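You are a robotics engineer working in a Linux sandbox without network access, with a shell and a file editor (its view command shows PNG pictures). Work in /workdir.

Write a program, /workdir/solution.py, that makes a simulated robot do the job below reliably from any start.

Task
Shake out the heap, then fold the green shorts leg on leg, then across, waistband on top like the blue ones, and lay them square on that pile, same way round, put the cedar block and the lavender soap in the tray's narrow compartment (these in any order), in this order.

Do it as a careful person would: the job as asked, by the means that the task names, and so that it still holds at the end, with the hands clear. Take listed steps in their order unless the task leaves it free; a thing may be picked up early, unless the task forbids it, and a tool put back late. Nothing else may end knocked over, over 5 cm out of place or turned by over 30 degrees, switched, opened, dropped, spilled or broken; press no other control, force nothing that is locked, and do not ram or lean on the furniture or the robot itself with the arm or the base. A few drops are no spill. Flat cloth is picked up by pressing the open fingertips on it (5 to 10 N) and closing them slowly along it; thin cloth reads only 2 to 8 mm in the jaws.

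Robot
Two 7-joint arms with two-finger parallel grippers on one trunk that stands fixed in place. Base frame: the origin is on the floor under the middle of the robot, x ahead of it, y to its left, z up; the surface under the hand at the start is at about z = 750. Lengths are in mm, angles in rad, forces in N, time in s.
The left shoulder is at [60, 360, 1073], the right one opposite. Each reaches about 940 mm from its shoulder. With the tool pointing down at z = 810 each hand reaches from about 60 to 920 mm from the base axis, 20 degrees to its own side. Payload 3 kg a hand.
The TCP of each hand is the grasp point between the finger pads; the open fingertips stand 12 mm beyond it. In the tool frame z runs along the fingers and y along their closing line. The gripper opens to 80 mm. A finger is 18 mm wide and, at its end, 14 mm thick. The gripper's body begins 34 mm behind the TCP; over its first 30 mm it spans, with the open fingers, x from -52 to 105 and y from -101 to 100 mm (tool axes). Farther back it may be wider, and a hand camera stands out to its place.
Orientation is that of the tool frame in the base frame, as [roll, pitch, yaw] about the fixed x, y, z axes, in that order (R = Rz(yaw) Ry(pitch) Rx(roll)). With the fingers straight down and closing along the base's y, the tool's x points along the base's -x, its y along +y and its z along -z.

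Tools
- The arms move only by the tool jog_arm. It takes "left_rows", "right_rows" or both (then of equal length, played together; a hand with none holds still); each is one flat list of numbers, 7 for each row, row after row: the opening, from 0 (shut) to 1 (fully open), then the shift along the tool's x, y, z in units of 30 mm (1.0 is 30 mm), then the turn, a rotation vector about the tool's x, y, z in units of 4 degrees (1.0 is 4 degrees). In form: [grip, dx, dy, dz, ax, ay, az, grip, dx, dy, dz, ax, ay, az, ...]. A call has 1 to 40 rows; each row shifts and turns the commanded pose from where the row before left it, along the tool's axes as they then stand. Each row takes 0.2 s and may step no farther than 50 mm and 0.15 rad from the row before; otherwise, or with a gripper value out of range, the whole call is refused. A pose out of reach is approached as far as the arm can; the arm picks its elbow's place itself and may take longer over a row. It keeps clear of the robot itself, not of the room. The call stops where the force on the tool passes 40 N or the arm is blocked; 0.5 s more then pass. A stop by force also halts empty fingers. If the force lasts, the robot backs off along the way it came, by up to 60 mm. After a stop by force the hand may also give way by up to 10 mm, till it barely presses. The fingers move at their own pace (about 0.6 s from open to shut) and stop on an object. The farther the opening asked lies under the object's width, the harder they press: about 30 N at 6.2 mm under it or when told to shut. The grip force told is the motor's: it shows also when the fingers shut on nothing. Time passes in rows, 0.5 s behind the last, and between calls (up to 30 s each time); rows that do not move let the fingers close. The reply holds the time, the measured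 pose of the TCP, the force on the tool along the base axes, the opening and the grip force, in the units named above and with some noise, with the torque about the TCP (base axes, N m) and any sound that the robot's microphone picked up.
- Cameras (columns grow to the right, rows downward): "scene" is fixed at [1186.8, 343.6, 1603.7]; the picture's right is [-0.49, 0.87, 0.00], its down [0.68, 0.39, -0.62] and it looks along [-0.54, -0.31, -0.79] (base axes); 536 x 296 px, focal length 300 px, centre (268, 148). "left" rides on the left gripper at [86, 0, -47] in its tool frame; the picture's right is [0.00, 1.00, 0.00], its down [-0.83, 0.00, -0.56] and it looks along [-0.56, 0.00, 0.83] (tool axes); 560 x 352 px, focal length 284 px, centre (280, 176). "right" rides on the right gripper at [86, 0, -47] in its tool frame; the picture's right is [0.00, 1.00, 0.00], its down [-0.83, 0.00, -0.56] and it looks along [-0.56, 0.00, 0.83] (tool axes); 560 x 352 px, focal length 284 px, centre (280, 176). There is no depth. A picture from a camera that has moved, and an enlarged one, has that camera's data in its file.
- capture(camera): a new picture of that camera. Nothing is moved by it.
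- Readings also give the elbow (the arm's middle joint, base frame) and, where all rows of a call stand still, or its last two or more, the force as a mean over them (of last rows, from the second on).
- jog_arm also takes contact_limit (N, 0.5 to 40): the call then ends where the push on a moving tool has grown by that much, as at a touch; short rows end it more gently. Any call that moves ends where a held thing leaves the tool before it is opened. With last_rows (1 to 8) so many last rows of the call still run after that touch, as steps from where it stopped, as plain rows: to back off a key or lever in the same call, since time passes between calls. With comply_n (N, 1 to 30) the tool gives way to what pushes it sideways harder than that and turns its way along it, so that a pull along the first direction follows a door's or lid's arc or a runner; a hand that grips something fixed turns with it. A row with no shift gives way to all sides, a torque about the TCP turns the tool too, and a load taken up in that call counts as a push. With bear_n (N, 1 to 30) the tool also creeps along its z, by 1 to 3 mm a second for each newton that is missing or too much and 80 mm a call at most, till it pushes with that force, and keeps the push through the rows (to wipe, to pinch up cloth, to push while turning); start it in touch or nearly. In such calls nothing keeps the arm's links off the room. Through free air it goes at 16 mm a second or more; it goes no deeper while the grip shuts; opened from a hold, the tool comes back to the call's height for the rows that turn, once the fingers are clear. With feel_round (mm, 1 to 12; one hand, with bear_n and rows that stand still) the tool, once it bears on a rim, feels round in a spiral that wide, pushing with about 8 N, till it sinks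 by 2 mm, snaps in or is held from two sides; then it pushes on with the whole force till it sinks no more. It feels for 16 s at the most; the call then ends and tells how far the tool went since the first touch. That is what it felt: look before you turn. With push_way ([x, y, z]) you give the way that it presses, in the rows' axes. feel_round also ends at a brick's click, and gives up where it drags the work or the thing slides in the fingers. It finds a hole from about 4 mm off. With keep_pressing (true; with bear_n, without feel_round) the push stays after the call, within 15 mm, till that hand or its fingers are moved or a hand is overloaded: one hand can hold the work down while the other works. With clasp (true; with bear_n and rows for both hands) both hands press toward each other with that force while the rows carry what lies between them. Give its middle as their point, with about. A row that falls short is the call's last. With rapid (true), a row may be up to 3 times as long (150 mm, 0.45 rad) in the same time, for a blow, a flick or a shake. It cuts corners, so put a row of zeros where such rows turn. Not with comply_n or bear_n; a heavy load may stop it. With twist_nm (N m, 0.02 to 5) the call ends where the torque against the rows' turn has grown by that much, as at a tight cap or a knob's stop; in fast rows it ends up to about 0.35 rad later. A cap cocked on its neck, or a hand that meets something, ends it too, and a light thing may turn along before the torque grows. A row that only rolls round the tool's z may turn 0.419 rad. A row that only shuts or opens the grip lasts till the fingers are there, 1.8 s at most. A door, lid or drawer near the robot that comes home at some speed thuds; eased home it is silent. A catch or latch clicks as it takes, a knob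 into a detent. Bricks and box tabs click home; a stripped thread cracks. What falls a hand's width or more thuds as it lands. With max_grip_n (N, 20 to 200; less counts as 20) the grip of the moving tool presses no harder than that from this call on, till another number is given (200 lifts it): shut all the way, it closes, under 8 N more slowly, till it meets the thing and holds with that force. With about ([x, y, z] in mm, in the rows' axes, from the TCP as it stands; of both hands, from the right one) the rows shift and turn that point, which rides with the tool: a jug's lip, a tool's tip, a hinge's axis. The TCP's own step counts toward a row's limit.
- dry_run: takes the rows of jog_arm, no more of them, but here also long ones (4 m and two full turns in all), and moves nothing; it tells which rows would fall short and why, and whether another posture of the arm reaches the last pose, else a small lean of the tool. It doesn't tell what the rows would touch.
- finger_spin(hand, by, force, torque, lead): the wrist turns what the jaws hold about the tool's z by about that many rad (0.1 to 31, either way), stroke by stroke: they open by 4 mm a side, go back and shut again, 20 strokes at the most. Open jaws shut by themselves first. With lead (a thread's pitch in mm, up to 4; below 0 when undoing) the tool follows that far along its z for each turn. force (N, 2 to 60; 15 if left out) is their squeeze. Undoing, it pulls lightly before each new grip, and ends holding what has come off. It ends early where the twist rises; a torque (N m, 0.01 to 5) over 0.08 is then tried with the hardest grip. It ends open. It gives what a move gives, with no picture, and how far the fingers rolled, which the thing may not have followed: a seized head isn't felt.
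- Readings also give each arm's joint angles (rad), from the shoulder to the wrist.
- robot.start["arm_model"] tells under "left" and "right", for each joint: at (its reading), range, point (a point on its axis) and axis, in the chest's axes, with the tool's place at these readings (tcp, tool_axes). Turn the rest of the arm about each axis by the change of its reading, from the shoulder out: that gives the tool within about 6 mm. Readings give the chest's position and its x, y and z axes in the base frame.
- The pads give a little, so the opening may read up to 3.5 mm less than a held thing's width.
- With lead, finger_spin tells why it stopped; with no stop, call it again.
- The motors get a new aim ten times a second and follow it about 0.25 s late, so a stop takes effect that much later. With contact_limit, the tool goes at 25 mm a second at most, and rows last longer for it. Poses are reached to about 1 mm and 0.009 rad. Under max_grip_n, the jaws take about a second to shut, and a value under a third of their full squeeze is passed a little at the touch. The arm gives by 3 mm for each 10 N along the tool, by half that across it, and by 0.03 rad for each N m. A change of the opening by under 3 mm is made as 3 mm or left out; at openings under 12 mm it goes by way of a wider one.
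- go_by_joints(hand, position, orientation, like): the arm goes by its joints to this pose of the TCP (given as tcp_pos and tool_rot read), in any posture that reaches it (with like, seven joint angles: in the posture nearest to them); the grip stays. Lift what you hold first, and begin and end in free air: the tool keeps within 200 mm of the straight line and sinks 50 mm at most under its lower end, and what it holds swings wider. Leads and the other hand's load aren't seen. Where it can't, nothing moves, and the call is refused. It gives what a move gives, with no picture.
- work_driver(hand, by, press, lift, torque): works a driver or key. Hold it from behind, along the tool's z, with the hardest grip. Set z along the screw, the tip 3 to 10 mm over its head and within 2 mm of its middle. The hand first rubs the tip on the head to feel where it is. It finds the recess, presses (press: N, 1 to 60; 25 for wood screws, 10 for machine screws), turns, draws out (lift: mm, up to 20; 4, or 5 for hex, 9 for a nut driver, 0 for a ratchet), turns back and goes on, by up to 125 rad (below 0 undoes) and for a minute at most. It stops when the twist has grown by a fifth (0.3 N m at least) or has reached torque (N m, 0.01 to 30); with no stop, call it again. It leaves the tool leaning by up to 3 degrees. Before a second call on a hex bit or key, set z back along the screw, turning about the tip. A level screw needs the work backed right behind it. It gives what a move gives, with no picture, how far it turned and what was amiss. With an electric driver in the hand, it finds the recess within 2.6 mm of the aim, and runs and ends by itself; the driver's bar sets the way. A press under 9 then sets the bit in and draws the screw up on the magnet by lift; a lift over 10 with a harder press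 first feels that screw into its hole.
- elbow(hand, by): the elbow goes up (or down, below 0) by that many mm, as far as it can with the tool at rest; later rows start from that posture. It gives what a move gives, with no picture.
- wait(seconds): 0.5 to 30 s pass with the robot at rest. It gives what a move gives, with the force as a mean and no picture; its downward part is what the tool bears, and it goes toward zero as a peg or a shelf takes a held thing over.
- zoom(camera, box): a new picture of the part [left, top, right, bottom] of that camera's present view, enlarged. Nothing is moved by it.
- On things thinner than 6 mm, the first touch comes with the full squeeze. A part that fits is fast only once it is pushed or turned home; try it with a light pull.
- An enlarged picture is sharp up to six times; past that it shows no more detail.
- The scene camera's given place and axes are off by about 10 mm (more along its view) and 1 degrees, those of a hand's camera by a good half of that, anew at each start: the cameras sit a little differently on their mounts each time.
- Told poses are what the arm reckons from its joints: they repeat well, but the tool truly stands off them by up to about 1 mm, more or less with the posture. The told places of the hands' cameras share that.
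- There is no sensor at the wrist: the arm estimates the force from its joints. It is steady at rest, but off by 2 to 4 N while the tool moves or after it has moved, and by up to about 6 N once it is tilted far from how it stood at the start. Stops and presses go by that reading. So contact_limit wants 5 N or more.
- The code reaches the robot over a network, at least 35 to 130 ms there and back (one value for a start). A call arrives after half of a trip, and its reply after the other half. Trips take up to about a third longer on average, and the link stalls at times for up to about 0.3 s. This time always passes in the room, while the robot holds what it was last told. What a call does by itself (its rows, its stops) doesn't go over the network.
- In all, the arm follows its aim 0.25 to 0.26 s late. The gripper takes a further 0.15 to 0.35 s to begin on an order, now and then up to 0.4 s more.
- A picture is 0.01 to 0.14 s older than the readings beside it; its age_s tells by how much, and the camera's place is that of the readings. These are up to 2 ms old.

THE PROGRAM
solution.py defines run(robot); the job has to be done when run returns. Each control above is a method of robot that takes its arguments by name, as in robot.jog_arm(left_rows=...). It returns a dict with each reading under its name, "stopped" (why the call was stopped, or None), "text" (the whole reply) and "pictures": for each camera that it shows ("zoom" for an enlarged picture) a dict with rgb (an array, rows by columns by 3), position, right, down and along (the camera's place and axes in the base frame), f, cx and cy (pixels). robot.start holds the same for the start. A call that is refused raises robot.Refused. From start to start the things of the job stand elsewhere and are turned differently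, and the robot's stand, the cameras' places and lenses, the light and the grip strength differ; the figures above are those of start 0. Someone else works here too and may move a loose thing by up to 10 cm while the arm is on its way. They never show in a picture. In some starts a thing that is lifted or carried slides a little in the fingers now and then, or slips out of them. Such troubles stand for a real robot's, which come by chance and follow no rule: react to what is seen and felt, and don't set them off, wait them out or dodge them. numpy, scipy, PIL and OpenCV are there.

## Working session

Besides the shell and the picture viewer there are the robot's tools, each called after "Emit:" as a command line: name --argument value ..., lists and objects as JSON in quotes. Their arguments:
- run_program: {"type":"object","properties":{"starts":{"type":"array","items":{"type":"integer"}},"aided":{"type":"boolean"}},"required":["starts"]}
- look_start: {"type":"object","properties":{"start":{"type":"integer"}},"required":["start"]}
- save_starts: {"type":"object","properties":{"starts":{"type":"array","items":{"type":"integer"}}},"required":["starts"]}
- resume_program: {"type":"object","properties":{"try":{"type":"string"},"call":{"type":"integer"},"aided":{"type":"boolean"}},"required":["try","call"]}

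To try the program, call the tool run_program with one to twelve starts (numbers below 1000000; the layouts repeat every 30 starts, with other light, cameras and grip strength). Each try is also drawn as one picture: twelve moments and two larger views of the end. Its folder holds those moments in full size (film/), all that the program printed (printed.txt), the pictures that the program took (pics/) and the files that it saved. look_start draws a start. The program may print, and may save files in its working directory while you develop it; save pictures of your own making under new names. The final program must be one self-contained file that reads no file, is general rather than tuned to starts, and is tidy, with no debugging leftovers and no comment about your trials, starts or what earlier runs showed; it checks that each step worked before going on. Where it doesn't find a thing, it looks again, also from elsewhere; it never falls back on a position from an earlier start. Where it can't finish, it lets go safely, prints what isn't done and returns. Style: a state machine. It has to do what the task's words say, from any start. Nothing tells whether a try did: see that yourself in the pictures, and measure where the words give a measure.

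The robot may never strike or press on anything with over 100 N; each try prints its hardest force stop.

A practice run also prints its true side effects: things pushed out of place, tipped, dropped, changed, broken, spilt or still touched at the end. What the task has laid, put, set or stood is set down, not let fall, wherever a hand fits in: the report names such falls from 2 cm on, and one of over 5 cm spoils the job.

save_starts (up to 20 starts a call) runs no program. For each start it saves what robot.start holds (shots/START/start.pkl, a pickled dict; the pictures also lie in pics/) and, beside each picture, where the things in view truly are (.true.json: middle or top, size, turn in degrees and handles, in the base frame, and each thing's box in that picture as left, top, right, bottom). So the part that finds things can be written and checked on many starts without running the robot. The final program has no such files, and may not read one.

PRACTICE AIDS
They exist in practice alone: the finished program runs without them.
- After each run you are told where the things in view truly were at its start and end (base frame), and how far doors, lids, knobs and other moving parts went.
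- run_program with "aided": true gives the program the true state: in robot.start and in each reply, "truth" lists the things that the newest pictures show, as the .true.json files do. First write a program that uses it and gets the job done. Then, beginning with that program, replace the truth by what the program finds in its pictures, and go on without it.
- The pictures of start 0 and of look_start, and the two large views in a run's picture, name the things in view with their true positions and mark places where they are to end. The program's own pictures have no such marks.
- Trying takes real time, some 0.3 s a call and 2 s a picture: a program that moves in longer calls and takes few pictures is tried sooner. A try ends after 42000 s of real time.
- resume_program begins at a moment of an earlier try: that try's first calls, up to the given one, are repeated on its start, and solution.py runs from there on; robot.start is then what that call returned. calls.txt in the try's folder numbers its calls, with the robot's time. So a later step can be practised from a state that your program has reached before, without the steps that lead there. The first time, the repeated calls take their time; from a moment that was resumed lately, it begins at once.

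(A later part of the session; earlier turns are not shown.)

```bash
cd /workdir && cat dev/core.py
```

```text
from collections import Counter
from contextlib import suppress

import cv2
import numpy as np
from scipy import ndimage, optimize
from scipy.spatial import cKDTree
from scipy.spatial.transform import Rotation

HANDS = ("left", "right")
SIDE = {"left": 1.0, "right": -1.0}
OTHER = {"left": "right", "right": "left"}
SHOULDER = {"left": np.array([60.0, 360.0, 1073.0]), "right": np.array([60.0, -360.0, 1073.0])}
TABLE_Z = 750.0
TIP = 12.0                 # the fingertips stand this far beyond the TCP
WRIST_BACK = 207.0         # from the TCP back to the wrist, along the tool
WRIST_OFFSET = 88.0        # from the tool's axis to the wrist's centre
WRIST_REACH = 695.0        # shoulder to wrist centre, with a margin
WRIST_NEAR = 275.0         # the same with the elbow folded
CAMERA_AT = np.array([86.0, 0.0, -47.0])
CAMERA_AXES = np.array([[0.0, 1.0, 0.0], [-0.8268, 0.0, -0.5625], [-0.5625, 0.0, 0.8268]]).T
BODY = np.array([[x, y, -34.0] for x in (-52, 0, 45) for y in (-100, -50, 0, 50, 100)]
                + [[105.0, y, -34.0] for y in (-25, 25)])
UP = np.array([0.0, 0.0, 1.0])
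UPRIGHT = np.zeros(2)
EASY_POSTURE = [0.0, 0.0, 0.0, 2.0, 0.0, 1.0, 0.0]
ROLL_RANGE = (-3.4, 1.85)  # of the last joint, with a margin

TRAY = np.array([340.0, 440.0, 24.0])
TRAY_FLOOR = 6.0
NARROW_AT = 169.0          # from the tray's middle to that of its narrow compartment
NARROW = np.array([324.0, 86.0, 24.0])
PILE_Z = TABLE_Z + 36.0
FOLDED = np.array([265.0, 285.0])
BLOCKS = {"cedar block": ("cedar", (70.0, 40.0, 22.0)), "lavender soap": ("soap", (66.0, 42.0, 24.0))}


# ---------------------------------------------------------------- geometry

def unit(v):
    v = np.asarray(v, float)
    return v / max(np.linalg.norm(v), 1e-9)


def heading(v):
    return float(np.degrees(np.arctan2(v[1], v[0])))


def direction(degrees):
    return np.array([np.cos(np.radians(degrees)), np.sin(np.radians(degrees))])


def wrap(degrees, period=360.0):
    return (degrees + period / 2) % period - period / 2


def left_of(v):
    return np.array([-v[1], v[0]])


def at(xy, z):
    return np.array([xy[0], xy[1], z], float)


def turn(axis, degrees):
    return Rotation.from_rotvec(unit(axis) * np.radians(degrees)).as_matrix()


def down(yaw):
    """Fingers down. At yaw 0 they close along y and the camera is on the robot's side."""
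    return turn(UP, yaw) @ np.diag([-1.0, 1.0, -1.0])


def tip_toward(rot, way, degrees):
    """Swings the fingers toward a level direction."""
    return turn([way[1], -way[0], 0.0], degrees) @ rot


def wrist_state(hand, pos, rot):
    """Distance from the shoulder to the wrist's centre, and the roll of the last joint."""
    back = SHOULDER[hand] - (pos - WRIST_BACK * rot[:, 2])
    inward = unit(back - rot[:, 2] * (back @ rot[:, 2]))
    roll = np.degrees(np.arctan2(-np.cross(inward, rot[:, 0]) @ rot[:, 2], inward @ rot[:, 0]))
    return np.linalg.norm(back - WRIST_OFFSET * inward), wrap(SIDE[hand] * roll + 45.0) - 45.0


def within_reach(hand, pos, rot):
    """The orientation, leaned outward or inward just as far as it takes to reach the position."""
    outward = unit((pos - SHOULDER[hand])[:2])
    if wrist_state(hand, pos, rot)[0] < WRIST_NEAR:
        outward = -outward
    best = None
    for lean in np.arange(0.0, 71.0, 1.0):
        leaned = tip_toward(rot, outward, lean)
        stretch = wrist_state(hand, pos, leaned)[0]
        excess = max(stretch - WRIST_REACH, WRIST_NEAR - stretch)
        if excess <= 0.0:
            return leaned
        if best is None or excess < best[0]:
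            best = excess, leaned
    return best[1]


def lowest_height(rot):
    """How low the TCP may go with the gripper's body still well clear of the table."""
    return TABLE_Z + 14.0 - (BODY @ rot.T)[:, 2].min()


def camera_pose(eye, target, yaw):
    """Tool pose that puts a hand's camera at the eye, looking at the target."""
    along = unit(np.asarray(target, float) - eye)
    right = at(direction(yaw + 90.0), 0.0)
    right = unit(right - along * (right @ along))
    rot = np.stack([right, np.cross(along, right), along], 1) @ CAMERA_AXES.T
    rot = Rotation.from_matrix(rot).as_matrix()
    return np.asarray(eye, float) - rot @ CAMERA_AT, rot


def project(pic, points):
    rel = np.asarray(points, float) - pic["position"]
    depth = np.maximum(rel @ pic["along"], 1.0)
    return np.stack([pic["cx"] + pic["f"] * (rel @ pic["right"]) / depth,
                     pic["cy"] + pic["f"] * (rel @ pic["down"]) / depth], -1)


def unproject(pic, pixels, z):
    pixels = np.asarray(pixels, float)
    ray = ((pixels[..., :1] - pic["cx"]) * pic["right"]
           + (pixels[..., 1:] - pic["cy"]) * pic["down"]) / pic["f"] + pic["along"]
    return pic["position"] + ray * ((z - pic["position"][2]) / ray[..., 2:])


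# ---------------------------------------------------------------- the arms

class Way:
    """A waypoint of one hand. What is left out stays as it was."""

    def __init__(self, pos=None, yaw=None, tilt=None, grip=None):
        self.pos, self.yaw, self.tilt, self.grip = pos, yaw, tilt, grip


def tilt_toward(way, degrees):
    """A tilt: the level vector toward which the fingers swing, as long as the angle."""
    return unit(way[:2]) * degrees


def orientation(yaw, tilt):
    angle = np.linalg.norm(tilt)
    return tip_toward(down(yaw), tilt, angle) if angle > 1e-6 else down(yaw)


def yaw_and_tilt(hand, pos, rot):
    """Splits an orientation into a tilt and the yaw on the wrist's own side of its limits."""
    angle = np.degrees(np.arccos(np.clip(-rot[2, 2], -1.0, 1.0)))
    tilt = tilt_toward(rot[:2, 2], angle)
    upright = tip_toward(rot, tilt, -angle) if angle > 1e-6 else rot
    return wrist_yaw(hand, pos, heading(-upright[:2, 0])), tilt


def wrist_yaw(hand, pos, yaw):
    middle = heading(pos - SHOULDER[hand]) - 45.0 * SIDE[hand]
    return middle + wrap(yaw - middle)


class Arms:
    """Both arms, moved through waypoints in the base frame."""

    def __init__(self, robot):
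        self.robot = robot
        self.last = robot.start
        self.grip = {h: self.gap(h) / 80.0 if self.gap(h) > 15.0 else 0.0 for h in HANDS}
        self.grip = {h: min(g, 1.0) for h, g in self.grip.items()}
        self.aim = {h: (self.pos(h), self.rot(h)) for h in HANDS}
        self.wish = {h: yaw_and_tilt(h, *self.aim[h]) for h in HANDS}

    def pos(self, hand):
        return np.array(self.last[hand + "_tcp_pos"], float)

    def rot(self, hand):
        return Rotation.from_euler("xyz", self.last[hand + "_tool_rot"]).as_matrix()

    def gap(self, hand):
        return float(self.last[hand + "_finger_gap"])

    def force(self, hand):
        return np.array(self.last[hand + "_force"], float)

    def call(self, name, **arguments):
        reply = getattr(self.robot, name)(**arguments)
        if "left_tcp_pos" in reply:
            self.last = reply
        return reply

    def picture(self, camera):
        return self.call("capture", camera=camera)["pictures"][camera]

    def zoom(self, camera, box):
        return self.call("zoom", camera=camera, box=[int(v) for v in box])["pictures"]["zoom"]

    def jump(self, hand, pos, rot):
        """Goes to a pose by the joints, in the posture that leaves them most room."""
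        with suppress(self.robot.Refused):
            self.call("go_by_joints", hand=hand, position=[float(v) for v in pos], like=EASY_POSTURE,
                      orientation=[float(v) for v in Rotation.from_matrix(rot).as_euler("xyz")])
            self.aim[hand] = self.pos(hand), self.rot(hand)
            self.wish[hand] = yaw_and_tilt(hand, *self.aim[hand])

    def wound_up(self, hand):
        """Over many moves the shoulder's joints wind up against each other."""
        joints = self.last[hand + "_joint angles"]
        return max(abs(joints[0]), abs(joints[2])) > 0.8

    def ease(self, hand):
        """Rolls the hand back if its last joint is near an end."""
        roll = self.last[hand + "_joint angles"][6]
        back = SIDE[hand] * np.sign(roll - np.clip(roll, *ROLL_RANGE))
        if back:
            pos, rot = self.aim[hand]
            self.play({hand: [(pos, rot @ turn(UP, back * angle), self.grip[hand]) for angle in (8, 16, 24, 32)]})
            self.wish[hand] = yaw_and_tilt(hand, *self.aim[hand])

    def rows(self, hand, track):
        pos, rot = self.aim[hand]
        rows = []
        for next_pos, next_rot, grip in track:
            shift = rot.T @ (next_pos - pos) / 30.0
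            spin = Rotation.from_matrix(rot.T @ next_rot).as_rotvec() / np.radians(4.0)
            rows += [float(v) for v in (grip, *shift, *spin)]
            pos, rot = next_pos, next_rot
        return rows

    def play(self, tracks, **options):
        """Plays tracks of (position, orientation, grip). True if all hands got to their ends."""
        length = len(next(iter(tracks.values())))
        for first in range(0, length, 40):
            parts = {h: track[first:first + 40] for h, track in tracks.items()}
            reply = self.call("jog_arm", **{h + "_rows": self.rows(h, p) for h, p in parts.items()},
                              **options)
            arrived = not reply["stopped"]
            for hand, part in parts.items():
                pos, rot, self.grip[hand] = part[-1]
                there = (np.linalg.norm(self.pos(hand) - pos) < 12.0
                         and Rotation.from_matrix(rot.T @ self.rot(hand)).magnitude() < 0.08)
                if there and not reply["stopped"] and "bear_n" not in options:
                    self.aim[hand] = pos, rot
                else:
                    self.aim[hand] = self.pos(hand), self.rot(hand)
                    if not there and "bear_n" not in options:
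                        self.wish[hand] = yaw_and_tilt(hand, *self.aim[hand])
                        arrived = False
            if not arrived:
                return False
        return True

    def plan(self, ways, step, spin):
        state = {h: (self.aim[h][0], *self.wish[h], self.grip[h]) for h in ways}
        tracks = {h: [] for h in ways}
        for leg in zip(*ways.values()):
            goal = {h: tuple(old if new is None else new for old, new in
                             zip(state[h], (w.pos, w.yaw, w.tilt, w.grip))) for h, w in zip(ways, leg)}
            before = {h: tracks[h][-1][1] if tracks[h] else self.aim[h][1] for h in ways}
            count = max(max(np.linalg.norm(np.asarray(goal[h][0]) - state[h][0]) / step,
                            np.hypot(goal[h][1] - state[h][1],
                                     np.linalg.norm(goal[h][2] - state[h][2])) / spin)
                        for h in ways)
            count = max(int(np.ceil(count - 1e-6)), 1)
            samples = {h: [self.sample(h, state[h], goal[h], (i + 1) / count) for i in range(count)]
                       for h in ways}
            for i in range(count):
                swing = max(np.degrees(Rotation.from_matrix(before[h].T @ samples[h][i][1]).magnitude())
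                            for h in ways)
                pieces = max(int(np.ceil(swing / (spin + 0.3))), 1)
                for h in ways:
                    start = tracks[h][-1][0] if tracks[h] else self.aim[h][0]
                    pos, rot, grip = samples[h][i]
                    twist = Rotation.from_matrix(before[h].T @ rot).as_rotvec()
                    tracks[h] += [(start + (pos - start) * t,
                                   before[h] @ Rotation.from_rotvec(twist * t).as_matrix(), grip)
                                  for t in np.arange(1, pieces + 1) / pieces]
                    before[h] = rot
            state = goal
        for h in ways:
            self.wish[h] = state[h][1], np.asarray(state[h][2], float)
        return tracks

    @staticmethod
    def sample(hand, start, goal, t):
        pos, yaw, tilt = (a + (np.asarray(b, float) - a) * t for a, b in zip(start[:3], goal[:3]))
        rot = within_reach(hand, pos, orientation(yaw, tilt))
        return at(pos, max(pos[2], lowest_height(rot))), rot, goal[3]

    def move(self, ways, step=48.0, hold=0, **options):
        """Moves the named hands together, each through its own list of waypoints."""
        ways = {h: w if isinstance(w, list) else [w] for h, w in ways.items()}
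        longest = max(len(w) for w in ways.values())
        ways = {h: w + [Way()] * (longest - len(w)) for h, w in ways.items()}
        if step > 49.0:
            options["rapid"] = True
        tracks = self.plan(ways, step, 17.0 if step > 49.0 else 8.0)
        return self.play({h: t + t[-1:] * hold for h, t in tracks.items()}, **options)
```

```bash
cd /workdir && cat dev/vis.py dev/cal.py
```

```text
# ---------------------------------------------------------------- seeing

class Map:
    """A grid on a level plane; rows run along x, columns along y."""

    def __init__(self, x0, x1, y0, y1, cell):
        self.origin, self.cell = np.array([x0, y0], float), float(cell)
        self.xy = np.stack(np.meshgrid(np.arange(x0, x1, cell), np.arange(y0, y1, cell), indexing="ij"), -1)

    def view(self, pic, layer, z, outside=0.0):
        """A layer of the picture as it lies on the plane at height z."""
        points = np.concatenate([self.xy, np.full(self.xy.shape[:2] + (1,), z)], -1)
        pixels = (project(pic, points) - 0.5).astype(np.float32)
        return cv2.remap(layer, pixels[..., 0], pixels[..., 1], cv2.INTER_LINEAR,
                         borderMode=cv2.BORDER_CONSTANT, borderValue=outside)

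    def outline(self, mask):
        contours = cv2.findContours(mask.astype(np.uint8), cv2.RETR_EXTERNAL, cv2.CHAIN_APPROX_NONE)[0]
        return self.origin + max(contours, key=cv2.contourArea)[:, 0, ::-1] * self.cell

    def area(self, mask):
        return mask.sum() * self.cell ** 2

    def opened(self, mask, width):
        size = int(width / self.cell) | 1
        return cv2.morphologyEx(mask.astype(np.uint8), cv2.MORPH_OPEN, np.ones((size, size), np.uint8)) > 0


class Frame:
    """A place and a heading on the table."""

    def __init__(self, origin, yaw):
        self.origin, self.yaw = np.array(origin[:2], float), float(yaw)
        self.axes = np.stack([direction(yaw), direction(yaw + 90.0)])

    def world(self, local):
        return self.origin + np.asarray(local, float) @ self.axes

    def local(self, world):
        return (np.asarray(world, float)[..., :2] - self.origin) @ self.axes.T


class Box(Frame):
    """A box that stands on the table; its size is along its heading, across it and up."""

    def __init__(self, origin, yaw, size):
        super().__init__(origin, yaw)
        self.size = np.array(size, float)

    def corners(self):
        return self.world(np.array([[1, 1], [-1, 1], [-1, -1], [1, -1]]) * self.size[:2] / 2)

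    def distance(self, points):
        return np.linalg.norm(np.maximum(abs(self.local(points)) - self.size[:2] / 2, 0.0), axis=-1)


def colours(pic):
    """Log ratios green/red and green/blue, and log brightness, each relative to the grey table."""
    logs = np.log(cv2.GaussianBlur(pic["rgb"].astype(np.float32), (0, 0), 0.7) + 6.0)
    layers = np.dstack([logs[..., 1] - logs[..., 0], logs[..., 1] - logs[..., 2], logs[..., 1]])
    some = layers[::4, ::4].reshape(-1, 3)
    grey = some[(abs(some[:, 0] + 0.02) < 0.1) & (abs(some[:, 1] - 0.06) < 0.12) & (some[:, 2] > 4.4)]
    table = np.median(grey, 0) if len(grey) > 200 else np.array([-0.02, 0.07, 5.0])
    return layers - table.astype(np.float32)


def likeness(pic, stuff):
    """Above zero where the picture has that stuff's colour, in warm light or in cool."""
    red, blue, light = np.moveaxis(colours(pic), -1, 0)
    green, warm = 0.6 * red + 0.4 * blue, blue - red
    tests = {"green": (green - 0.07, red + 0.01),
             "blue": (-warm - 0.17, -0.3 - light, 0.03 - green),
             "pine": (warm + 0.35 * light - 0.15,),
             "cedar": (warm - 0.25, warm + 0.3 * light - 0.24, 0.01 - green, light + 2.2),
             "soap": (-green - 0.06, 0.14 - warm, light + 1.4),
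             "table": (0.38 - warm, light + 1.15)}
    return np.min(tests[stuff], 0)


def largest(mask):
    labels, count = ndimage.label(mask)
    if count == 0:
        return mask
    return labels == 1 + np.argmax(np.bincount(labels.ravel())[1:])


def coloured(grid, pic, stuff, z, margin=0.0):
    return grid.opened(grid.view(pic, likeness(pic, stuff), z, -1.0) > margin, 5.0)


def cloth_mask(grid, pic, z):
    return ndimage.binary_fill_holes(largest(coloured(grid, pic, "green", z)))


def rectangle(points):
    """The smallest rectangle round the points, headed within 45 degrees of the base's x."""
    yaw = wrap(cv2.minAreaRect(points.astype(np.float32))[2], 90.0)
    frame = Frame([0.0, 0.0], yaw)
    low, high = frame.local(points).min(0), frame.local(points).max(0)
    return Box(frame.world((low + high) / 2), yaw, [*(high - low), 0.0])


def find_table(pic):
    """The x of the table's near edge and the y of its left edge."""
    grid = Map(220, 900, -100, 760, 2)
    top = largest(grid.opened(coloured(grid, pic, "table", TABLE_Z), 30.0))
    if grid.area(top) < 1e5:
        return None
    near = np.percentile(np.argmax(top, 0)[top.sum(0) > 100], 25)
    left = np.percentile((top.shape[1] - np.argmax(top[:, ::-1], 1))[top.sum(1) > 100], 75)
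    return grid.origin + np.array([near, left]) * grid.cell


def find_tray(pic, near):
    """Fits the tray's rim to the outline of the wood and of what lies in it."""
    grid = Map(near + 4, near + 620, -820, 60, 1.5)
    z = TABLE_Z + TRAY[2]
    wood = grid.view(pic, likeness(pic, "pine"), z, -1.0) > 0
    parts = wood | coloured(grid, pic, "blue", z) | coloured(grid, pic, "green", z)
    filled = largest(grid.opened(ndimage.binary_fill_holes(~grid.opened(~parts, 10.0)), 20.0))
    core = largest(grid.opened(filled, 190.0))
    if grid.area(core) < 0.5 * TRAY[0] * TRAY[1]:
        return None
    outline, guess = grid.outline(filled)[::2], rectangle(grid.outline(core))

    def misfit(pose):
        return (abs(Frame(pose[:2], pose[2]).local(outline)) - TRAY[:2] / 2 - pose[3]).max(1)

    pose = np.array([*guess.origin, guess.yaw, 0.0])
    for scale in (6.0, 2.0):
        pose = optimize.least_squares(misfit, pose, loss="cauchy", f_scale=scale).x
    tray = Box(pose[:2], pose[2], TRAY)
    rim = tray.local(outline[abs(misfit(pose)) < 4.0]) / (TRAY[:2] / 2)
    sides = np.concatenate([(rim > 0.95).sum(0), (rim < -0.95).sum(0)]) * 2 * grid.cell
    return tray if sides.min() > 90.0 and sides.sum() > 1.3 * TRAY[:2].sum() and abs(pose[3]) < 8.0 else None


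def find_pile(pic, tray):
    """The top pair's frame: at the corner of its waistband and its middle fold, x toward the waistband."""
    grid = Map(tray.origin[0] - 220, tray.origin[0] + 220, tray.origin[1] - 270, tray.origin[1] + 270, 1)
    blue = largest(coloured(grid, pic, "blue", PILE_Z) & (tray.distance(grid.xy) == 0))
    if grid.area(blue) < 0.6 * FOLDED[0] * FOLDED[1]:
        return None
    seen = rectangle(grid.outline(blue))
    return Frame(seen.world(seen.size[:2] / 2), seen.yaw)


def find_block(pic, name, grid, allowed, floor=TABLE_Z, tolerance=6.0):
    """Fits the block's box to each patch of its colour and returns the best fit, if it is good."""
    size = np.array(BLOCKS[name][1])
    patches = []
    for margin in (0.0, 0.025):
        labels, count = ndimage.label(coloured(grid, pic, BLOCKS[name][0], floor + size[2], margin) & allowed)
        areas = np.bincount(labels.ravel()) * grid.cell ** 2 / (size[0] * size[1])
        patches += [labels == n for n in range(1, count + 1) if 0.6 < areas[n] < 2.6]
    ways = np.stack([direction(a) for a in range(0, 360, 10)], 1)
    eye, shrink = pic["position"][:2], 1.0 - size[2] / (pic["position"][2] - floor)
    best = (tolerance, None)
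    for patch in patches:
        outline = grid.outline(patch)
        extent = (outline @ ways).max(0)

        def misfit(pose):
            top = Box(pose[:2], pose[2], size).corners()
            return (np.vstack([top, eye + (top - eye) * shrink]) @ ways).max(0) - 1.0 - extent

        for yaw in (0.0, 45.0, 90.0, 135.0):
            fit = optimize.least_squares(misfit, [*outline.mean(0), yaw], loss="soft_l1", f_scale=2.0)
            if np.std(fit.fun) + 0.4 * abs(np.mean(fit.fun)) < best[0]:
                best = np.std(fit.fun) + 0.4 * abs(np.mean(fit.fun)), Box(fit.x[:2], fit.x[2], size)
    return best[1]


def remounted(pic, error):
    """The picture with its camera shifted (mm) and turned (degrees) in the camera's own axes."""
    axes = np.stack([pic["right"], pic["down"], pic["along"]], 1).astype(float)
    turned = axes @ Rotation.from_rotvec(np.radians(error[3:])).as_matrix()
    return dict(pic, position=pic["position"] + axes @ error[:3],
                right=turned[:, 0], down=turned[:, 1], along=turned[:, 2])


def rays(pic, pixels):
    ways = unproject(pic, pixels, TABLE_Z) - pic["position"]
    return ways / np.linalg.norm(ways, axis=-1, keepdims=True)


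def common_marks(first, second):
    """Pixels of the same marks in two pictures, matched in their views from above."""
    grid = Map(330, 960, -680, 380, 1.5)
    views, seen = [], True
    for pic in (first, second):
        light = np.log(pic["rgb"].astype(np.float32).mean(2) + 15.0)
        clear = np.ones_like(light)
        clear[int(0.82 * len(clear)):] = 0.0
        view = grid.view(pic, light, TABLE_Z + 15.0)
        views.append(cv2.GaussianBlur(view, (0, 0), 1.0) - cv2.GaussianBlur(view, (0, 0), 6.0))
        seen = seen & (grid.view(pic, clear, TABLE_Z + 15.0) > 0.99)
    half, search = 10, 20
    seen = ndimage.binary_erosion(seen, np.ones((1, 2 * half + 15)))
    seen = ndimage.binary_erosion(seen, np.ones((2 * half + 15, 1)))
    seen[:half + search], seen[-half - search - 1:] = False, False
    seen[:, :half + search], seen[:, -half - search - 1:] = False, False
    spots = cv2.goodFeaturesToTrack(views[0], 250, 0.004, 9, mask=seen.astype(np.uint8), blockSize=9)
    pairs = []
    for col, row in [] if spots is None else spots[:, 0].astype(int):
        patch, field = (view[row - r:row + r + 1, col - r:col + r + 1]
                        for view, r in zip(views, (half, half + search)))
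        score = cv2.matchTemplate(field, patch, cv2.TM_CCOEFF_NORMED)
        i, j = np.unravel_index(np.argmax(score), score.shape)
        if score[i, j] < 0.75 or min(i, j) < 3 or max(i, j) > 2 * search - 3:
            continue
        rivals = score.copy()
        rivals[i - 3:i + 4, j - 3:j + 4] = -1.0
        if rivals.max() < score[i, j] - 0.06:
            peak = [k + 0.5 * (a - c) / (a - 2 * b + c) for k, (a, b, c) in
                    ((i, score[i - 1:i + 2, j]), (j, score[i, j - 1:j + 2]))]
            pairs.append([(row, col), np.add((row - search, col - search), peak)])
    xy = grid.origin + np.reshape(pairs, (-1, 2, 2)) * grid.cell
    points = np.concatenate([xy, np.full((len(xy), 2, 1), TABLE_Z + 15.0)], 2)
    return project(first, points[:, 0]), project(second, points[:, 1])


def mount_errors(views):
    """How each hand's camera sits off its told place: rays to the same mark have to meet."""
    links = [(a, b, *common_marks(views[a][1], views[b][1]))
             for a in range(len(views)) for b in range(a)]
    spread = np.tile([4.0, 4.0, 4.0, 0.5, 0.5, 0.5], 2)

    def misfit(errors):
        pics = [remounted(pic, errors.reshape(2, 6)[HANDS.index(hand)]) for hand, pic in views]
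        misses = [errors / spread]
        for a, b, here, there in links:
            normal = np.cross(rays(pics[a], here), rays(pics[b], there))
            normal /= np.maximum(np.linalg.norm(normal, axis=1, keepdims=True), 0.05)
            misses.append(normal @ (pics[a]["position"] - pics[b]["position"]))
        return np.concatenate(misses)

    errors = np.zeros(12)
    for scale in (5.0, 1.0):
        errors = optimize.least_squares(misfit, errors, loss="cauchy", f_scale=scale, x_scale=spread).x
    return dict(zip(HANDS, errors.reshape(2, 6)))
```

```bash
cd /workdir && cat dev/cloth.py; cat dev/dbg.py dev/dbg2.py dev/e12.py dev/e12m.py dev/pl.py dev/pl2.py dev/data.py
```

```text
# ---------------------------------------------------------------- the shorts

def mirrored(half):
    return half + [(x, -y) for x, y in half[::-1] if y]


class Shape:
    """An outline of the shorts: the origin is the middle of the waist, the legs point to -x."""

    def __init__(self, corners):
        self.corners = np.array(corners, float)
        edges = zip(self.corners, np.roll(self.corners, -1, 0))
        self.outline = np.vstack([np.linspace(a, b, int(np.linalg.norm(b - a) / 2), False) for a, b in edges])
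        self.tree = cKDTree(self.outline)
        moments = cv2.moments(self.corners.astype(np.float32))
        self.area = moments["m00"]
        self.middle = np.array([moments["m10"], moments["m01"]]) / self.area


WAIST, HEM, LENGTH = 195.0, 277.0, 462.0
FOLD_AT = 260.0            # from the waist to the cross fold
ONE_SIDE = [(0, 0), (0, WAIST), (-40, WAIST + 2), (-130, 236), (-260, 266), (-LENGTH, HEM), (-442, 33), (-265, 14),
            (-250, 0)]
FLAT = Shape(mirrored(ONE_SIDE))
TUCKED = Shape(mirrored([(-18, 0), (0, 167), (-35, 158), (-200, 208), (-450, 250), (-465, 60), (-285, 12),
                         (-280, 0)]))
STRADDLED = Shape(mirrored([(4, 0), (0, 187), (-45, 190), (-150, 232), (-260, 255), (-440, 282), (-448, 255),
                            (-285, 0)]))
LEG_ON_LEG = Shape([(x, -y) for x, y in ONE_SIDE])
PACKET = Shape([(0, 0), (0, -192), (-40, -194), (-72, -210), (-72, -286), (-268, -274), (-268, 0)])


class Corner:
    """A tip of the cloth's outline and the way into the cloth from there."""

    def __init__(self, tip, inward):
        self.tip, self.inward = np.array(tip, float), unit(inward)


class Cloth:
    """The shorts as they lie, seen from above."""

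    def __init__(self, grid, mask):
        self.points = grid.xy[mask]
        self.outline = grid.outline(mask)
        self.area = grid.area(mask)
        self.cell = grid.cell
        self.middle = grid.xy.reshape(-1, 2)[np.argmax(ndimage.distance_transform_edt(mask))]
        self.sparse = grid.xy[::3, ::3][mask[::3, ::3]]

    def around(self, point, radius):
        return self.points[np.linalg.norm(self.points - point, axis=1) < radius]

    def corner_at(self, tip):
        return Corner(tip, self.around(tip, 50.0).mean(0) - tip)

    def corner(self, outward, near=None, radius=80.0):
        """The outline's farthest tip in a direction, within the radius if a place is named."""
        outline = self.outline
        if near is not None:
            distance = np.linalg.norm(outline - near, axis=1)
            outline = outline[distance < max(radius, distance.min() + 20.0)]
        reach = outline @ unit(outward)
        best = outline[np.argmax(reach)]
        level = (reach > reach.max() - 3.0) & (np.linalg.norm(outline - best, axis=1) < 30.0)
        return self.corner_at(outline[level].mean(0))

    def tips(self):
        """The outline's corners, the sharpest first."""
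        outline = self.outline[::3]
        fullness = np.array([(np.linalg.norm(self.sparse - p, axis=1) < 45.0).sum() for p in outline])
        fullness = fullness * (3 * self.cell) ** 2 / (np.pi * 45.0 ** 2)
        tips = []
        for i in np.argsort(fullness):
            if fullness[i] < 0.45 and all(np.linalg.norm(outline[i] - t.tip) > 70.0 for t in tips):
                tips.append(self.corner_at(outline[i]))
        return tips

    def spans(self, first, second):
        """Whether the cloth fills the straight line between two corners."""
        line = np.linspace(first.tip + 15.0 * first.inward, second.tip + 15.0 * second.inward, 20)
        return cKDTree(self.sparse).query(line)[0].max() < 12.0

    def fit(self, shape):
        """The mean gap between the shape's outline and the cloth's at their best match, and that frame."""
        tree, seen, drawn = cKDTree(self.outline), self.outline[::7], shape.outline[::7]

        def frame(pose):
            return Frame(pose[:2] - Frame([0.0, 0.0], pose[2]).world(shape.middle), wrap(pose[2]))

        def gaps(pose):
            placed = frame(pose)
            return np.concatenate([shape.tree.query(placed.local(seen))[0], tree.query(placed.world(drawn))[0]])

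        poses = [np.array([*self.sparse.mean(0), yaw]) for yaw in range(0, 360, 10)]
        means = np.array([gaps(pose).mean() for pose in poses])
        lows = [i for i in np.argsort(means) if means[i] <= min(means[i - 1], means[(i + 1) % 36])]
        fits = [optimize.least_squares(gaps, poses[i], loss="soft_l1", f_scale=10.0, x_scale=[1.0, 1.0, 0.2],
                                       max_nfev=12) for i in lows[:3]]
        best = min(fits, key=lambda fit: fit.fun.mean())
        return best.fun.mean(), frame(best.x)

    def waist_corner(self, frame, side):
        return self.corner(np.array([1.0, 0.75 * side]) @ frame.axes, frame.world([0.0, WAIST * side]))

    def hem_corner(self, frame, side):
        return self.corner(np.array([-1.0, 0.75 * side]) @ frame.axes, frame.world([-450.0, 260.0 * side]))

    def cross_line(self, frame):
        """Where the line of the cross fold meets the middle fold of shorts that lie leg on leg, and its length."""
        local = frame.local(self.outline)
        waist = np.median(local[(local[:, 0] > -90.0) & (abs(local[:, 1] + WAIST / 2) < 60.0), 0])
        band = local[abs(local[:, 0] - waist + FOLD_AT - 8.0) < 14.0, 1]
        fold, seam = np.median(band[band > -100.0]), np.median(band[band < -100.0])
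        return np.array([waist - FOLD_AT, fold]), fold - seam

    def overhang(self, shape, frame):
        """How far the cloth sticks out beyond the shape's hull at the most."""
        hull = cv2.convexHull(shape.corners.astype(np.float32))
        return -min(cv2.pointPolygonTest(hull, (float(x), float(y)), True) for x, y in frame.local(self.outline))

    def middle_line(self, frame):
        """Where to pinch the waistband's middle and the gap between the legs; None if the band is rolled over."""
        local = frame.local(self.outline)
        gap = local[(abs(local[:, 1]) < 70.0) & (abs(local[:, 0] + 300.0) < 120.0)]
        crotch = gap[gap[:, 0] > gap[:, 0].max() - 5.0].mean(0) if len(gap) else np.array([-250.0, 0.0])
        waist = np.median(local[(abs(local[:, 1] - crotch[1]) < 25.0) & (local[:, 0] > -120.0), 0])
        if waist - crotch[0] < 250.0:
            return None
        between = np.array([min(crotch[0] - 20.0, -340.0), crotch[1]])
        while between[0] < crotch[0] - 20.0:
            row = gap[abs(gap[:, 0] - between[0]) < 4.0, 1]
            if len(row) == 0 or np.ptp(row) < 58.0:
                between[1] = (row.min() + row.max()) / 2 if len(row) else between[1]
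                break
            between[0] += 5.0
        return frame.world([waist - 32.0, 0.7 * crotch[1] - 6.0]), frame.world(between)


def find_cloth(pic, grid, least=8000.0, z=TABLE_Z + 5.0):
    mask = cloth_mask(grid, pic, z)
    return Cloth(grid, mask) if grid.area(mask) > least else None


def hanging_length(pic, hand_pos):
    """How far the cloth reaches down from the hand, in a picture taken from the side."""
    rows, columns = np.nonzero(largest(ndimage.binary_opening(likeness(pic, "green") > 0, iterations=2)))
    if len(rows) < 500:
        return None
    ways = ((columns[:, None] - pic["cx"]) * pic["right"] + (rows[:, None] - pic["cy"]) * pic["down"]
            + pic["f"] * pic["along"])
    toward = unit((hand_pos - pic["position"])[:2])
    depth = (hand_pos - pic["position"])[:2] @ toward / np.maximum(ways[:, :2] @ toward, 1.0)
    return hand_pos[2] - np.percentile(pic["position"][2] + depth * ways[:, 2], 0.1)


# ---------------------------------------------------------------- grasps

def clearance(pos, rot, opening, obstacles):
    """The least gap from the gripper's body to the table and from body or fingers to an obstacle."""
    fingers = [[x, s * (opening / 2 + y), TIP] for x in (-9, 9) for s in (-1, 1) for y in (0, 16)]
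    points = pos + np.vstack([BODY, fingers]) @ rot.T
    heights = points[:, 2] - TABLE_Z
    return min([heights[:len(BODY)].min()]
               + [np.hypot(box.distance(points), np.maximum(heights - box.size[2], 0.0)).min()
                  for box in obstacles])


def attainable(hand, pos, rot):
    stretch, roll = wrist_state(hand, pos, rot)
    return WRIST_NEAR < stretch < WRIST_REACH and -198.0 < roll < 108.0


class Pinch:
    """Where and how a hand stands to pinch up cloth, and by how much it is to turn later."""

    def __init__(self, xy, yaw, lean, opening, floor, later):
        self.xy, self.yaw, self.opening = np.array(xy, float), yaw, opening
        self.tilt = direction(yaw) * lean
        self.rot = orientation(yaw, self.tilt)
        self.pos = at(xy, floor + 9.0 * abs(np.sin(np.radians(lean)))) - self.rot[:, 2] * TIP
        self.later, self.corner, self.bite = later, None, 0.0


def plan_pinch(hand, xy, closing, obstacles, later=0.0, leeway=90.0, opening=76.0, floor=TABLE_Z,
               facing=None):
    """The most upright pinch that closes near the given heading and leaves room for a later turn."""
    azimuth = heading(at(xy, 0.0) - SHOULDER[hand])
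    options = []
    for off in np.arange(-leeway, leeway + 1.0, 10.0):
        for flip in (90.0, -90.0):
            yaw = wrist_yaw(hand, at(xy, 0.0), closing + off + flip)
            strain = max(abs(yaw + t - azimuth + 45.0 * SIDE[hand]) for t in (0.0, later))
            for lean in (0, 5, -5, 10, -10, 14, -15, -20, -25, -30, -35, -40):
                cost = 0.6 * abs(off) + abs(lean) + 0.04 * strain + max(strain - 135.0, 0.0)
                if facing is not None and abs(wrap(yaw - facing)) > 100.0:
                    cost += 20.0
                options.append((cost, yaw, lean))
    for _, yaw, lean in sorted(options):
        pinch = Pinch(xy, yaw, lean, opening, floor, later)
        if attainable(hand, pinch.pos, pinch.rot) and clearance(pinch.pos, pinch.rot, opening, obstacles) > 6.0:
            return pinch
    return None


class Carry:
    """How the right hand takes a block, and how it stands to set it down."""

    def __init__(self, take, put, width):
        self.take, self.put, self.width = take, put, width


def plan_carry(block, spot, floor, near_block, near_spot):
    """Grips across the block's width if there is room, else across its length; the block stays level."""
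    outward = unit(block.origin - SHOULDER["right"][:2])
    options = [(cost + abs(lean) + 3.0 * side + 2.0 * abs(off), quarter, spare, flip + off, lean, side, end)
               for cost, quarter, spare in ((0, 0, 24), (8, 0, 16), (25, 90, 14), (40, 0, 10))
               for flip in (0, 180) for off in (0, -10, 10) for end in (90, -90)
               for lean in (0, -10, 10, -20, -25, -30) for side in (0, 4, 8, 12, 16)]
    for _, quarter, spare, flip, lean, side, end in sorted(options):
        opening = min(block.size[0 if quarter else 1] + spare, 80.0)
        pos = at(block.origin, TABLE_Z + TIP + 5.0 + opening / 2 * np.sin(np.radians(side)))
        yaw = wrist_yaw("right", pos, block.yaw + quarter + flip)
        slant = np.array([lean, side * np.sign(direction(yaw + 90.0) @ outward)])
        take = Way(pos, yaw, slant @ Frame(pos, yaw).axes, opening / 80.0)
        pos = at(spot.world([0.0, 10.0 if quarter else 1.0]), pos[2] + floor)
        yaw = wrist_yaw("right", pos, spot.yaw + end)
        put = Way(pos, yaw, slant @ Frame(pos, yaw).axes)
        if all(attainable("right", way.pos, orientation(way.yaw, way.tilt))
               and way.pos[2] > lowest_height(orientation(way.yaw, way.tilt))
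               and clearance(way.pos, orientation(way.yaw, way.tilt), opening, boxes) > 4.0
               for way, boxes in ((take, near_block), (put, near_spot))):
            return Carry(take, put, block.size[0 if quarter else 1])
    return None

import time as _time, pickle as _pickle
_T0=_time.time(); _LOG=open('log.txt','w'); _DATA=[]
def dlog(*a):
    print(*a,file=_LOG,flush=True)
_call=Arms.call
def _logged(self,name,**k):
    r=_call(self,name,**k)
    self.n=getattr(self,'n',0)+1
    if name=='go_by_joints' or name=='capture' and getattr(self,'tag','') in('look','check_legs','check_pile'): dlog('  % joints',name,*[np.round(self.last[h+'_joint angles'],1) for h in HANDS])
    extra=[l for l in r['text'].split('\n') if not l.startswith(('stops so far','left_','right_','chest','clock','left joints','right joints','pictures'))]
    t=truth(r) or {}
    if name in('capture','zoom'):
        for c,p in r['pictures'].items():
            _pickle.dump({'pic':p,'cam':k['camera'],'truth':r.get('truth'),'tcp':{h:(self.pos(h),self.rot(h),self.gap(h)) for h in HANDS},'tag':getattr(self,'tag','')},open(f'p{self.n:03d}.pkl','wb'))
        dlog(f"[{self.n}] {name} {k['camera']} {getattr(self,'tag','')}")
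    else:
        f=lambda v:' '.join(f'{x:.0f}' for x in v)
        dlog(f"[{self.n} {r.get('clock',0):.1f}s {_time.time()-_T0:.0f}r] {getattr(self,'tag','')} "+' '.join(f"{h[0].upper()}({f(self.pos(h))}) g{self.gap(h)} f({f(self.force(h))})" for h in HANDS),'|',' / '.join(f(c) for c in t.get('own_corners',[])+[t.get('neck',[])]),t.get('lies_open',''),t.get('top_z',''),' '.join(extra)[:400])
    return r
Arms.call=_logged
_play=Arms.play
def _played(self,tracks,**o):
    ok=_play(self,tracks,**o)
    if not ok and not self.last['stopped']:
        dlog('  # OFF',{h:((self.pos(h)-t[-1][0]).round(),round(Rotation.from_matrix(t[-1][1].T@self.rot(h)).magnitude(),3),np.round(self.last[h+'_joint angles'],2)) for h,t in tracks.items()})
    return ok
Arms.play=_played
def truth(r,name='green shorts'):
    for x in r.get('truth') or []:
        if x['name']==name: return x
def variant(robot,n):
    return int(abs(robot.start['left_tcp_pos'][0]*10+robot.start['right_tcp_pos'][1]*30))%n

def note(*a):
    with np.printoptions(precision=1,suppress=True):
        dlog('  #',*[round(float(x),2) if isinstance(x,float) else x for x in a])
LIMIT=1e9; STOP=lambda job,name:False
def _step(self,state):
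    name=state.__name__; self.arms.tag=name
    if STOP(self,name): return None
    if self.arms.last.get('clock',0)>LIMIT and name in('look','fetch'): dlog('TIME'); return None
    try: r=state()
    except (Mishap,self.arms.robot.Refused) as m:
        note('MISHAP',name,m); r=self.recover
    if name in('look','check_legs') and r: note('->',r.__name__,self.hold if r.__name__ in('take_corners',) else '',self.lays[-3:],self.cloth and self.cloth.area)
    if name=='check_pile' and self.cloth:
        l=self.pile.local(self.cloth.outline); note('packet',l.min(0),l.max(0),self.cloth.area,self.neat)
    if name=='survey' and self.pile:
        room=dict(mount={h:self.mount[h].round(3).tolist() for h in HANDS},near=float(self.near),left=float(self.left),tray=[*self.tray.origin.round(1).tolist(),round(float(self.tray.yaw),2)],pile=[*self.pile.origin.round(1).tolist(),round(float(self.pile.yaw),2)],blocks={n:[*b.origin.round(1).tolist(),round(float(b.yaw),1)] for n,b in self.blocks.items()})
        dlog('ROOM',room); _pickle.dump(room,open('room.pkl','wb'))
    if name=='put_block': note('put',self.block and self.tray.local(self.block.origin))
    return r
Job.step=_step
def _from(self,state):
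    while state:
        self.visits[state.__name__]+=1; state=self.step(state)
Job.run_from=_from
_fit=Cloth.fit
def _fitted(self,shape):
    g,f=_fit(self,shape); note('fit',[k for k,v in globals().items() if v is shape][0],g,f.origin,f.yaw); return g,f
Cloth.fit=_fitted
_hl=hanging_length
def hanging_length(*a):
    r=_hl(*a); note('length',r); return r
_pb=Job.plan_block
def _planned(self,name,block):
    r=_pb(self,name,block); note('carry',name,block.origin,block.yaw,r and r.__dict__); return r
Job.plan_block=_planned
_aim=Job.aim
def _aimed(self,p):
    r=_aim(self,p); note('aim',*[x for h in p for x in (p[h].corner.tip,r[h].corner.tip)]); return r
Job.aim=_aimed
def furnish(job,room):
    job.mount={h:np.array(v) for h,v in room['mount'].items()}; job.near=room['near']; job.left=room['left']
    job.tray=Box(room['tray'][:2],room['tray'][2],TRAY); job.pile=Frame(room['pile'][:2],room['pile'][2])
    job.blocks={n:Box(b[:2],b[2],BLOCKS[n][1]) for n,b in room['blocks'].items()}; job.recover=job.let_go
    _pickle.dump(room,open('room.pkl','wb'))
def snap(job,tag):
    old=getattr(job.arms,'tag',''); job.arms.tag=tag; job.arms.zoom('scene',[110,20,380,200]); job.arms.tag=old
Way.__repr__=lambda w:f'Way({np.round(w.pos)},{w.yaw:.0f},{np.round(w.tilt)},{w.grip})'

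LIMIT=300

JOB=[]
def mock_setup(r):
    r.start['pictures']={'scene':r.start['pictures']['scene']}
    def poly():
        j=JOB[0]; t=j.arms.tag; n=j.visits['look']
        if j.tray is None: return None
        f=Frame([j.near+480,j.tray.corners()[:,1].max()+320],0)
        if t in('take_tail','change_hold'): return [[480,-20],[560,60],[600,330],[480,330],[430,80]],755
        if t=='shake_out': x,y=r.cmd['left'][0][:2]; return [[x-50,y],[x+50,y],[x+50,y],[x-50,y]],np.array([1460,1460,840,840])
        if t in('check_legs',): return Frame([j.near+55,j.left-90],90).world(LEG_ON_LEG.corners),755
        if t in('check_pile',): return j.pile.world(PACKET.corners+(40*(j.visits['check_pile']==1),0)),800
        if t.endswith(('block','blocks')): return None
        l=j.lays[-1]
        if l=='heap': return [[480,0],[680,30],[700,200],[520,230],[450,120]],755
        if l=='ends': return f.world([[0,250],[-30,0],[0,-250],[-330,-100],[-300,200]]),755
        if l=='hems': return Frame(f.world([-420,0]),180).world(STRADDLED.corners),755
        if l=='waist': return f.world(FLAT.corners),755
    r.poly=poly
    r.shut=lambda:JOB[0].carry.width if JOB[0].arms.tag.endswith('_block') else 4.
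    jog=r.jog_arm
    def jog2(**k):
        out=jog(**k); j=JOB[0]
        if j.arms.tag=='put_block' and 'contact_limit' in k:
            for t in r.truth:
                if t['name']==j.loose[0]: t['centre']=list(r.cmd['right'][0]); t['yaw']=90.*(j.carry.width<50); t['foot_top_z']=[756,779]
        return out
    r.jog_arm=jog2
def run(robot):
    job=Job(robot); JOB[:]=[job]; job.run()
exec(open('/workdir/dev/v5.py').read().split("if __name__")[0])
import os
for run in sorted(os.listdir('/workdir/runs')):
    if run[:3] not in sys.argv[1:]: continue
    r=room(run); s=f'{run:12s}'
    ds=pics(run,'','right')
    for d in [d for d in ds if d['tag']=='survey'][-1:]+[d for d in ds if d['tag']=='fold_across']:
        pic=cal(run,d)['pic']; tray=find_tray(pic,r['near']); p=find_pile(pic,tray)
        b=max([t for t in d['truth'] if 'blue' in t['name']],key=lambda t:t['centre'][2]); F=Frame(b['centre'][:2],b['yaw']+90); T=[t for t in d['truth'] if 'pine' in t['name']][0]
        s+=f' | pile {(F.local(p.origin)-[130,156]).round()} {p.yaw-F.yaw:4.1f} tray {(tray.origin-T["centre"][:2]).round()}'
    print(s)
exec(open('/workdir/dev/v5.py').read().split("if __name__")[0])
ims=[]
for run in sys.argv[1:]:
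    r=room(run); print(r)
    for d in pics(run,'',''):
        if d['tag'] in('survey','fold_across') and d['cam']=='right':
            pic=cal(run,d)['pic']; tray=find_tray(pic,r['near']); print(d['name'],tray and (tray.origin,tray.yaw), tray and find_pile(pic,tray).__dict__)
            ims+=[pic['rgb'][...,::-1].copy(),np.dstack([(likeness(pic,'pine')>0)*255,(likeness(pic,'blue')>0)*255,(likeness(pic,'green')>0)*255]).astype(np.uint8)]
tile(ims,'/workdir/dev/v.png',4)
import sys
exec(open('/workdir/dev/v5.py').read().split("if __name__")[0])
def load(key):
    tr,s,n=key.split(':'); run=f'{tr}_start{s}'
    d=cal(run,pickle.load(open(f'/workdir/runs/{run}/p{int(n):03d}.pkl','rb'))); d['name']=key; r=room(run)
    return d,find_cloth(d['pic'],Map(r['near']-60,r['near']+720,r['tray'][1]-150,r['left']+80,2.0)),r
SETS={'HH':'4:43 5:59 6:91 7:59 8:43 8:91 10:67 23:59','WW':'4:59 4:84 5:75 7:75 8:59 10:83 23:75','DG':'3:75 5:43 5:91 7:43 7:91 8:75 9:75 10:51 10:99 12:43 23:43',
'AW':'6:43 9:43 11:43 12:75','TW':'3:59 3:91 9:91','SE':'9:59','XX':'3:43 6:59 11:59 11:80 12:59 12:91'}
SETS={k:['015:'+x for x in v.split()] for k,v in SETS.items()}
```

```bash
cd /workdir && cat dev/v5.py; sed -i "s/pics(run,'','')/pics(run)/" dev/pl2.py; python3 dev/pl2.py 022_start24
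```

```text
import sys
exec(open('/workdir/dev/show.py').read()); exec(open('/workdir/dev/cal.py').read()); exec(open('/workdir/dev/cloth.py').read())
def room(run):
    try: return pickle.load(open(f'/workdir/runs/{run}/room.pkl','rb'))
    except Exception: return None
def cal(run,d):
    r=room(run)
    if r and d['cam'] in HANDS: d['pic']=remounted(d['pic'],np.array(r['mount'][d['cam']]))
    return d
def top(run,d,G=Map(290,930,-200,540,2),fit=True):
    d=cal(run,d); im=draw(d,G); px=lambda p:((p-G.origin)/G.cell)[...,::-1].round().astype(np.int32)
    c=find_cloth(d['pic'],G)
    if c and fit and c.area>8e4:
        fs=[(*c.fit(s),s) for s in (FLAT,TUCKED,STRADDLED,LEG_ON_LEG)]; m,f,s=min(fs,key=lambda x:x[0])
        if m<30: cv2.polylines(im,[px(f.world(s.corners))],True,(0,0,255),1)
        cv2.putText(im,' '.join('%.0f'%x[0] for x in fs)+' a%.0f'%(c.area/1e3),(3,im.shape[0]-5),0,.42,(0,0,0),1)
    return im
if __name__=='__main__':
    ims=[]
    for run in sys.argv[1:]:
        ims+=[top(run,d) for d in pics(run,'','left') if d['tag'] in('look','check_legs')]
    tile(ims,'/workdir/dev/v.png',5)
{'mount': {'left': [-4.692, 1.677, 7.638, -0.352, -0.732, 0.141], 'right': [5.218, -3.122, 11.333, -0.15, 0.27, -0.134]}, 'near': 340.0, 'left': 504.0, 'tray': [536.4, -354.3, -0.76], 'pile': [680.0, -245.5, -0.56], 'blocks': {'cedar block': [770.6, -187.1, 96.8], 'lavender soap': [756.3, -286.9, 74.0]}}
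24:003 survey None None
24:006 survey (array([ 536.44143255, -354.25947247]), -0.7552982846357) {'origin': array([ 680.00503785, -245.48935903]), 'yaw': -0.5589599609375, 'axes': array([[ 0.99995241, -0.00975554],
       [ 0.00975554,  0.99995241]])}
24:009 survey None None
24:091 fold_across (array([ 536.99710485, -354.46794821]), -0.9504345674039287) {'origin': array([ 670.22117088, -245.8081966 ]), 'yaw': -1.01397705078125, 'axes': array([[ 0.99984341, -0.01769631],
       [ 0.01769631,  0.99984341]])}
```

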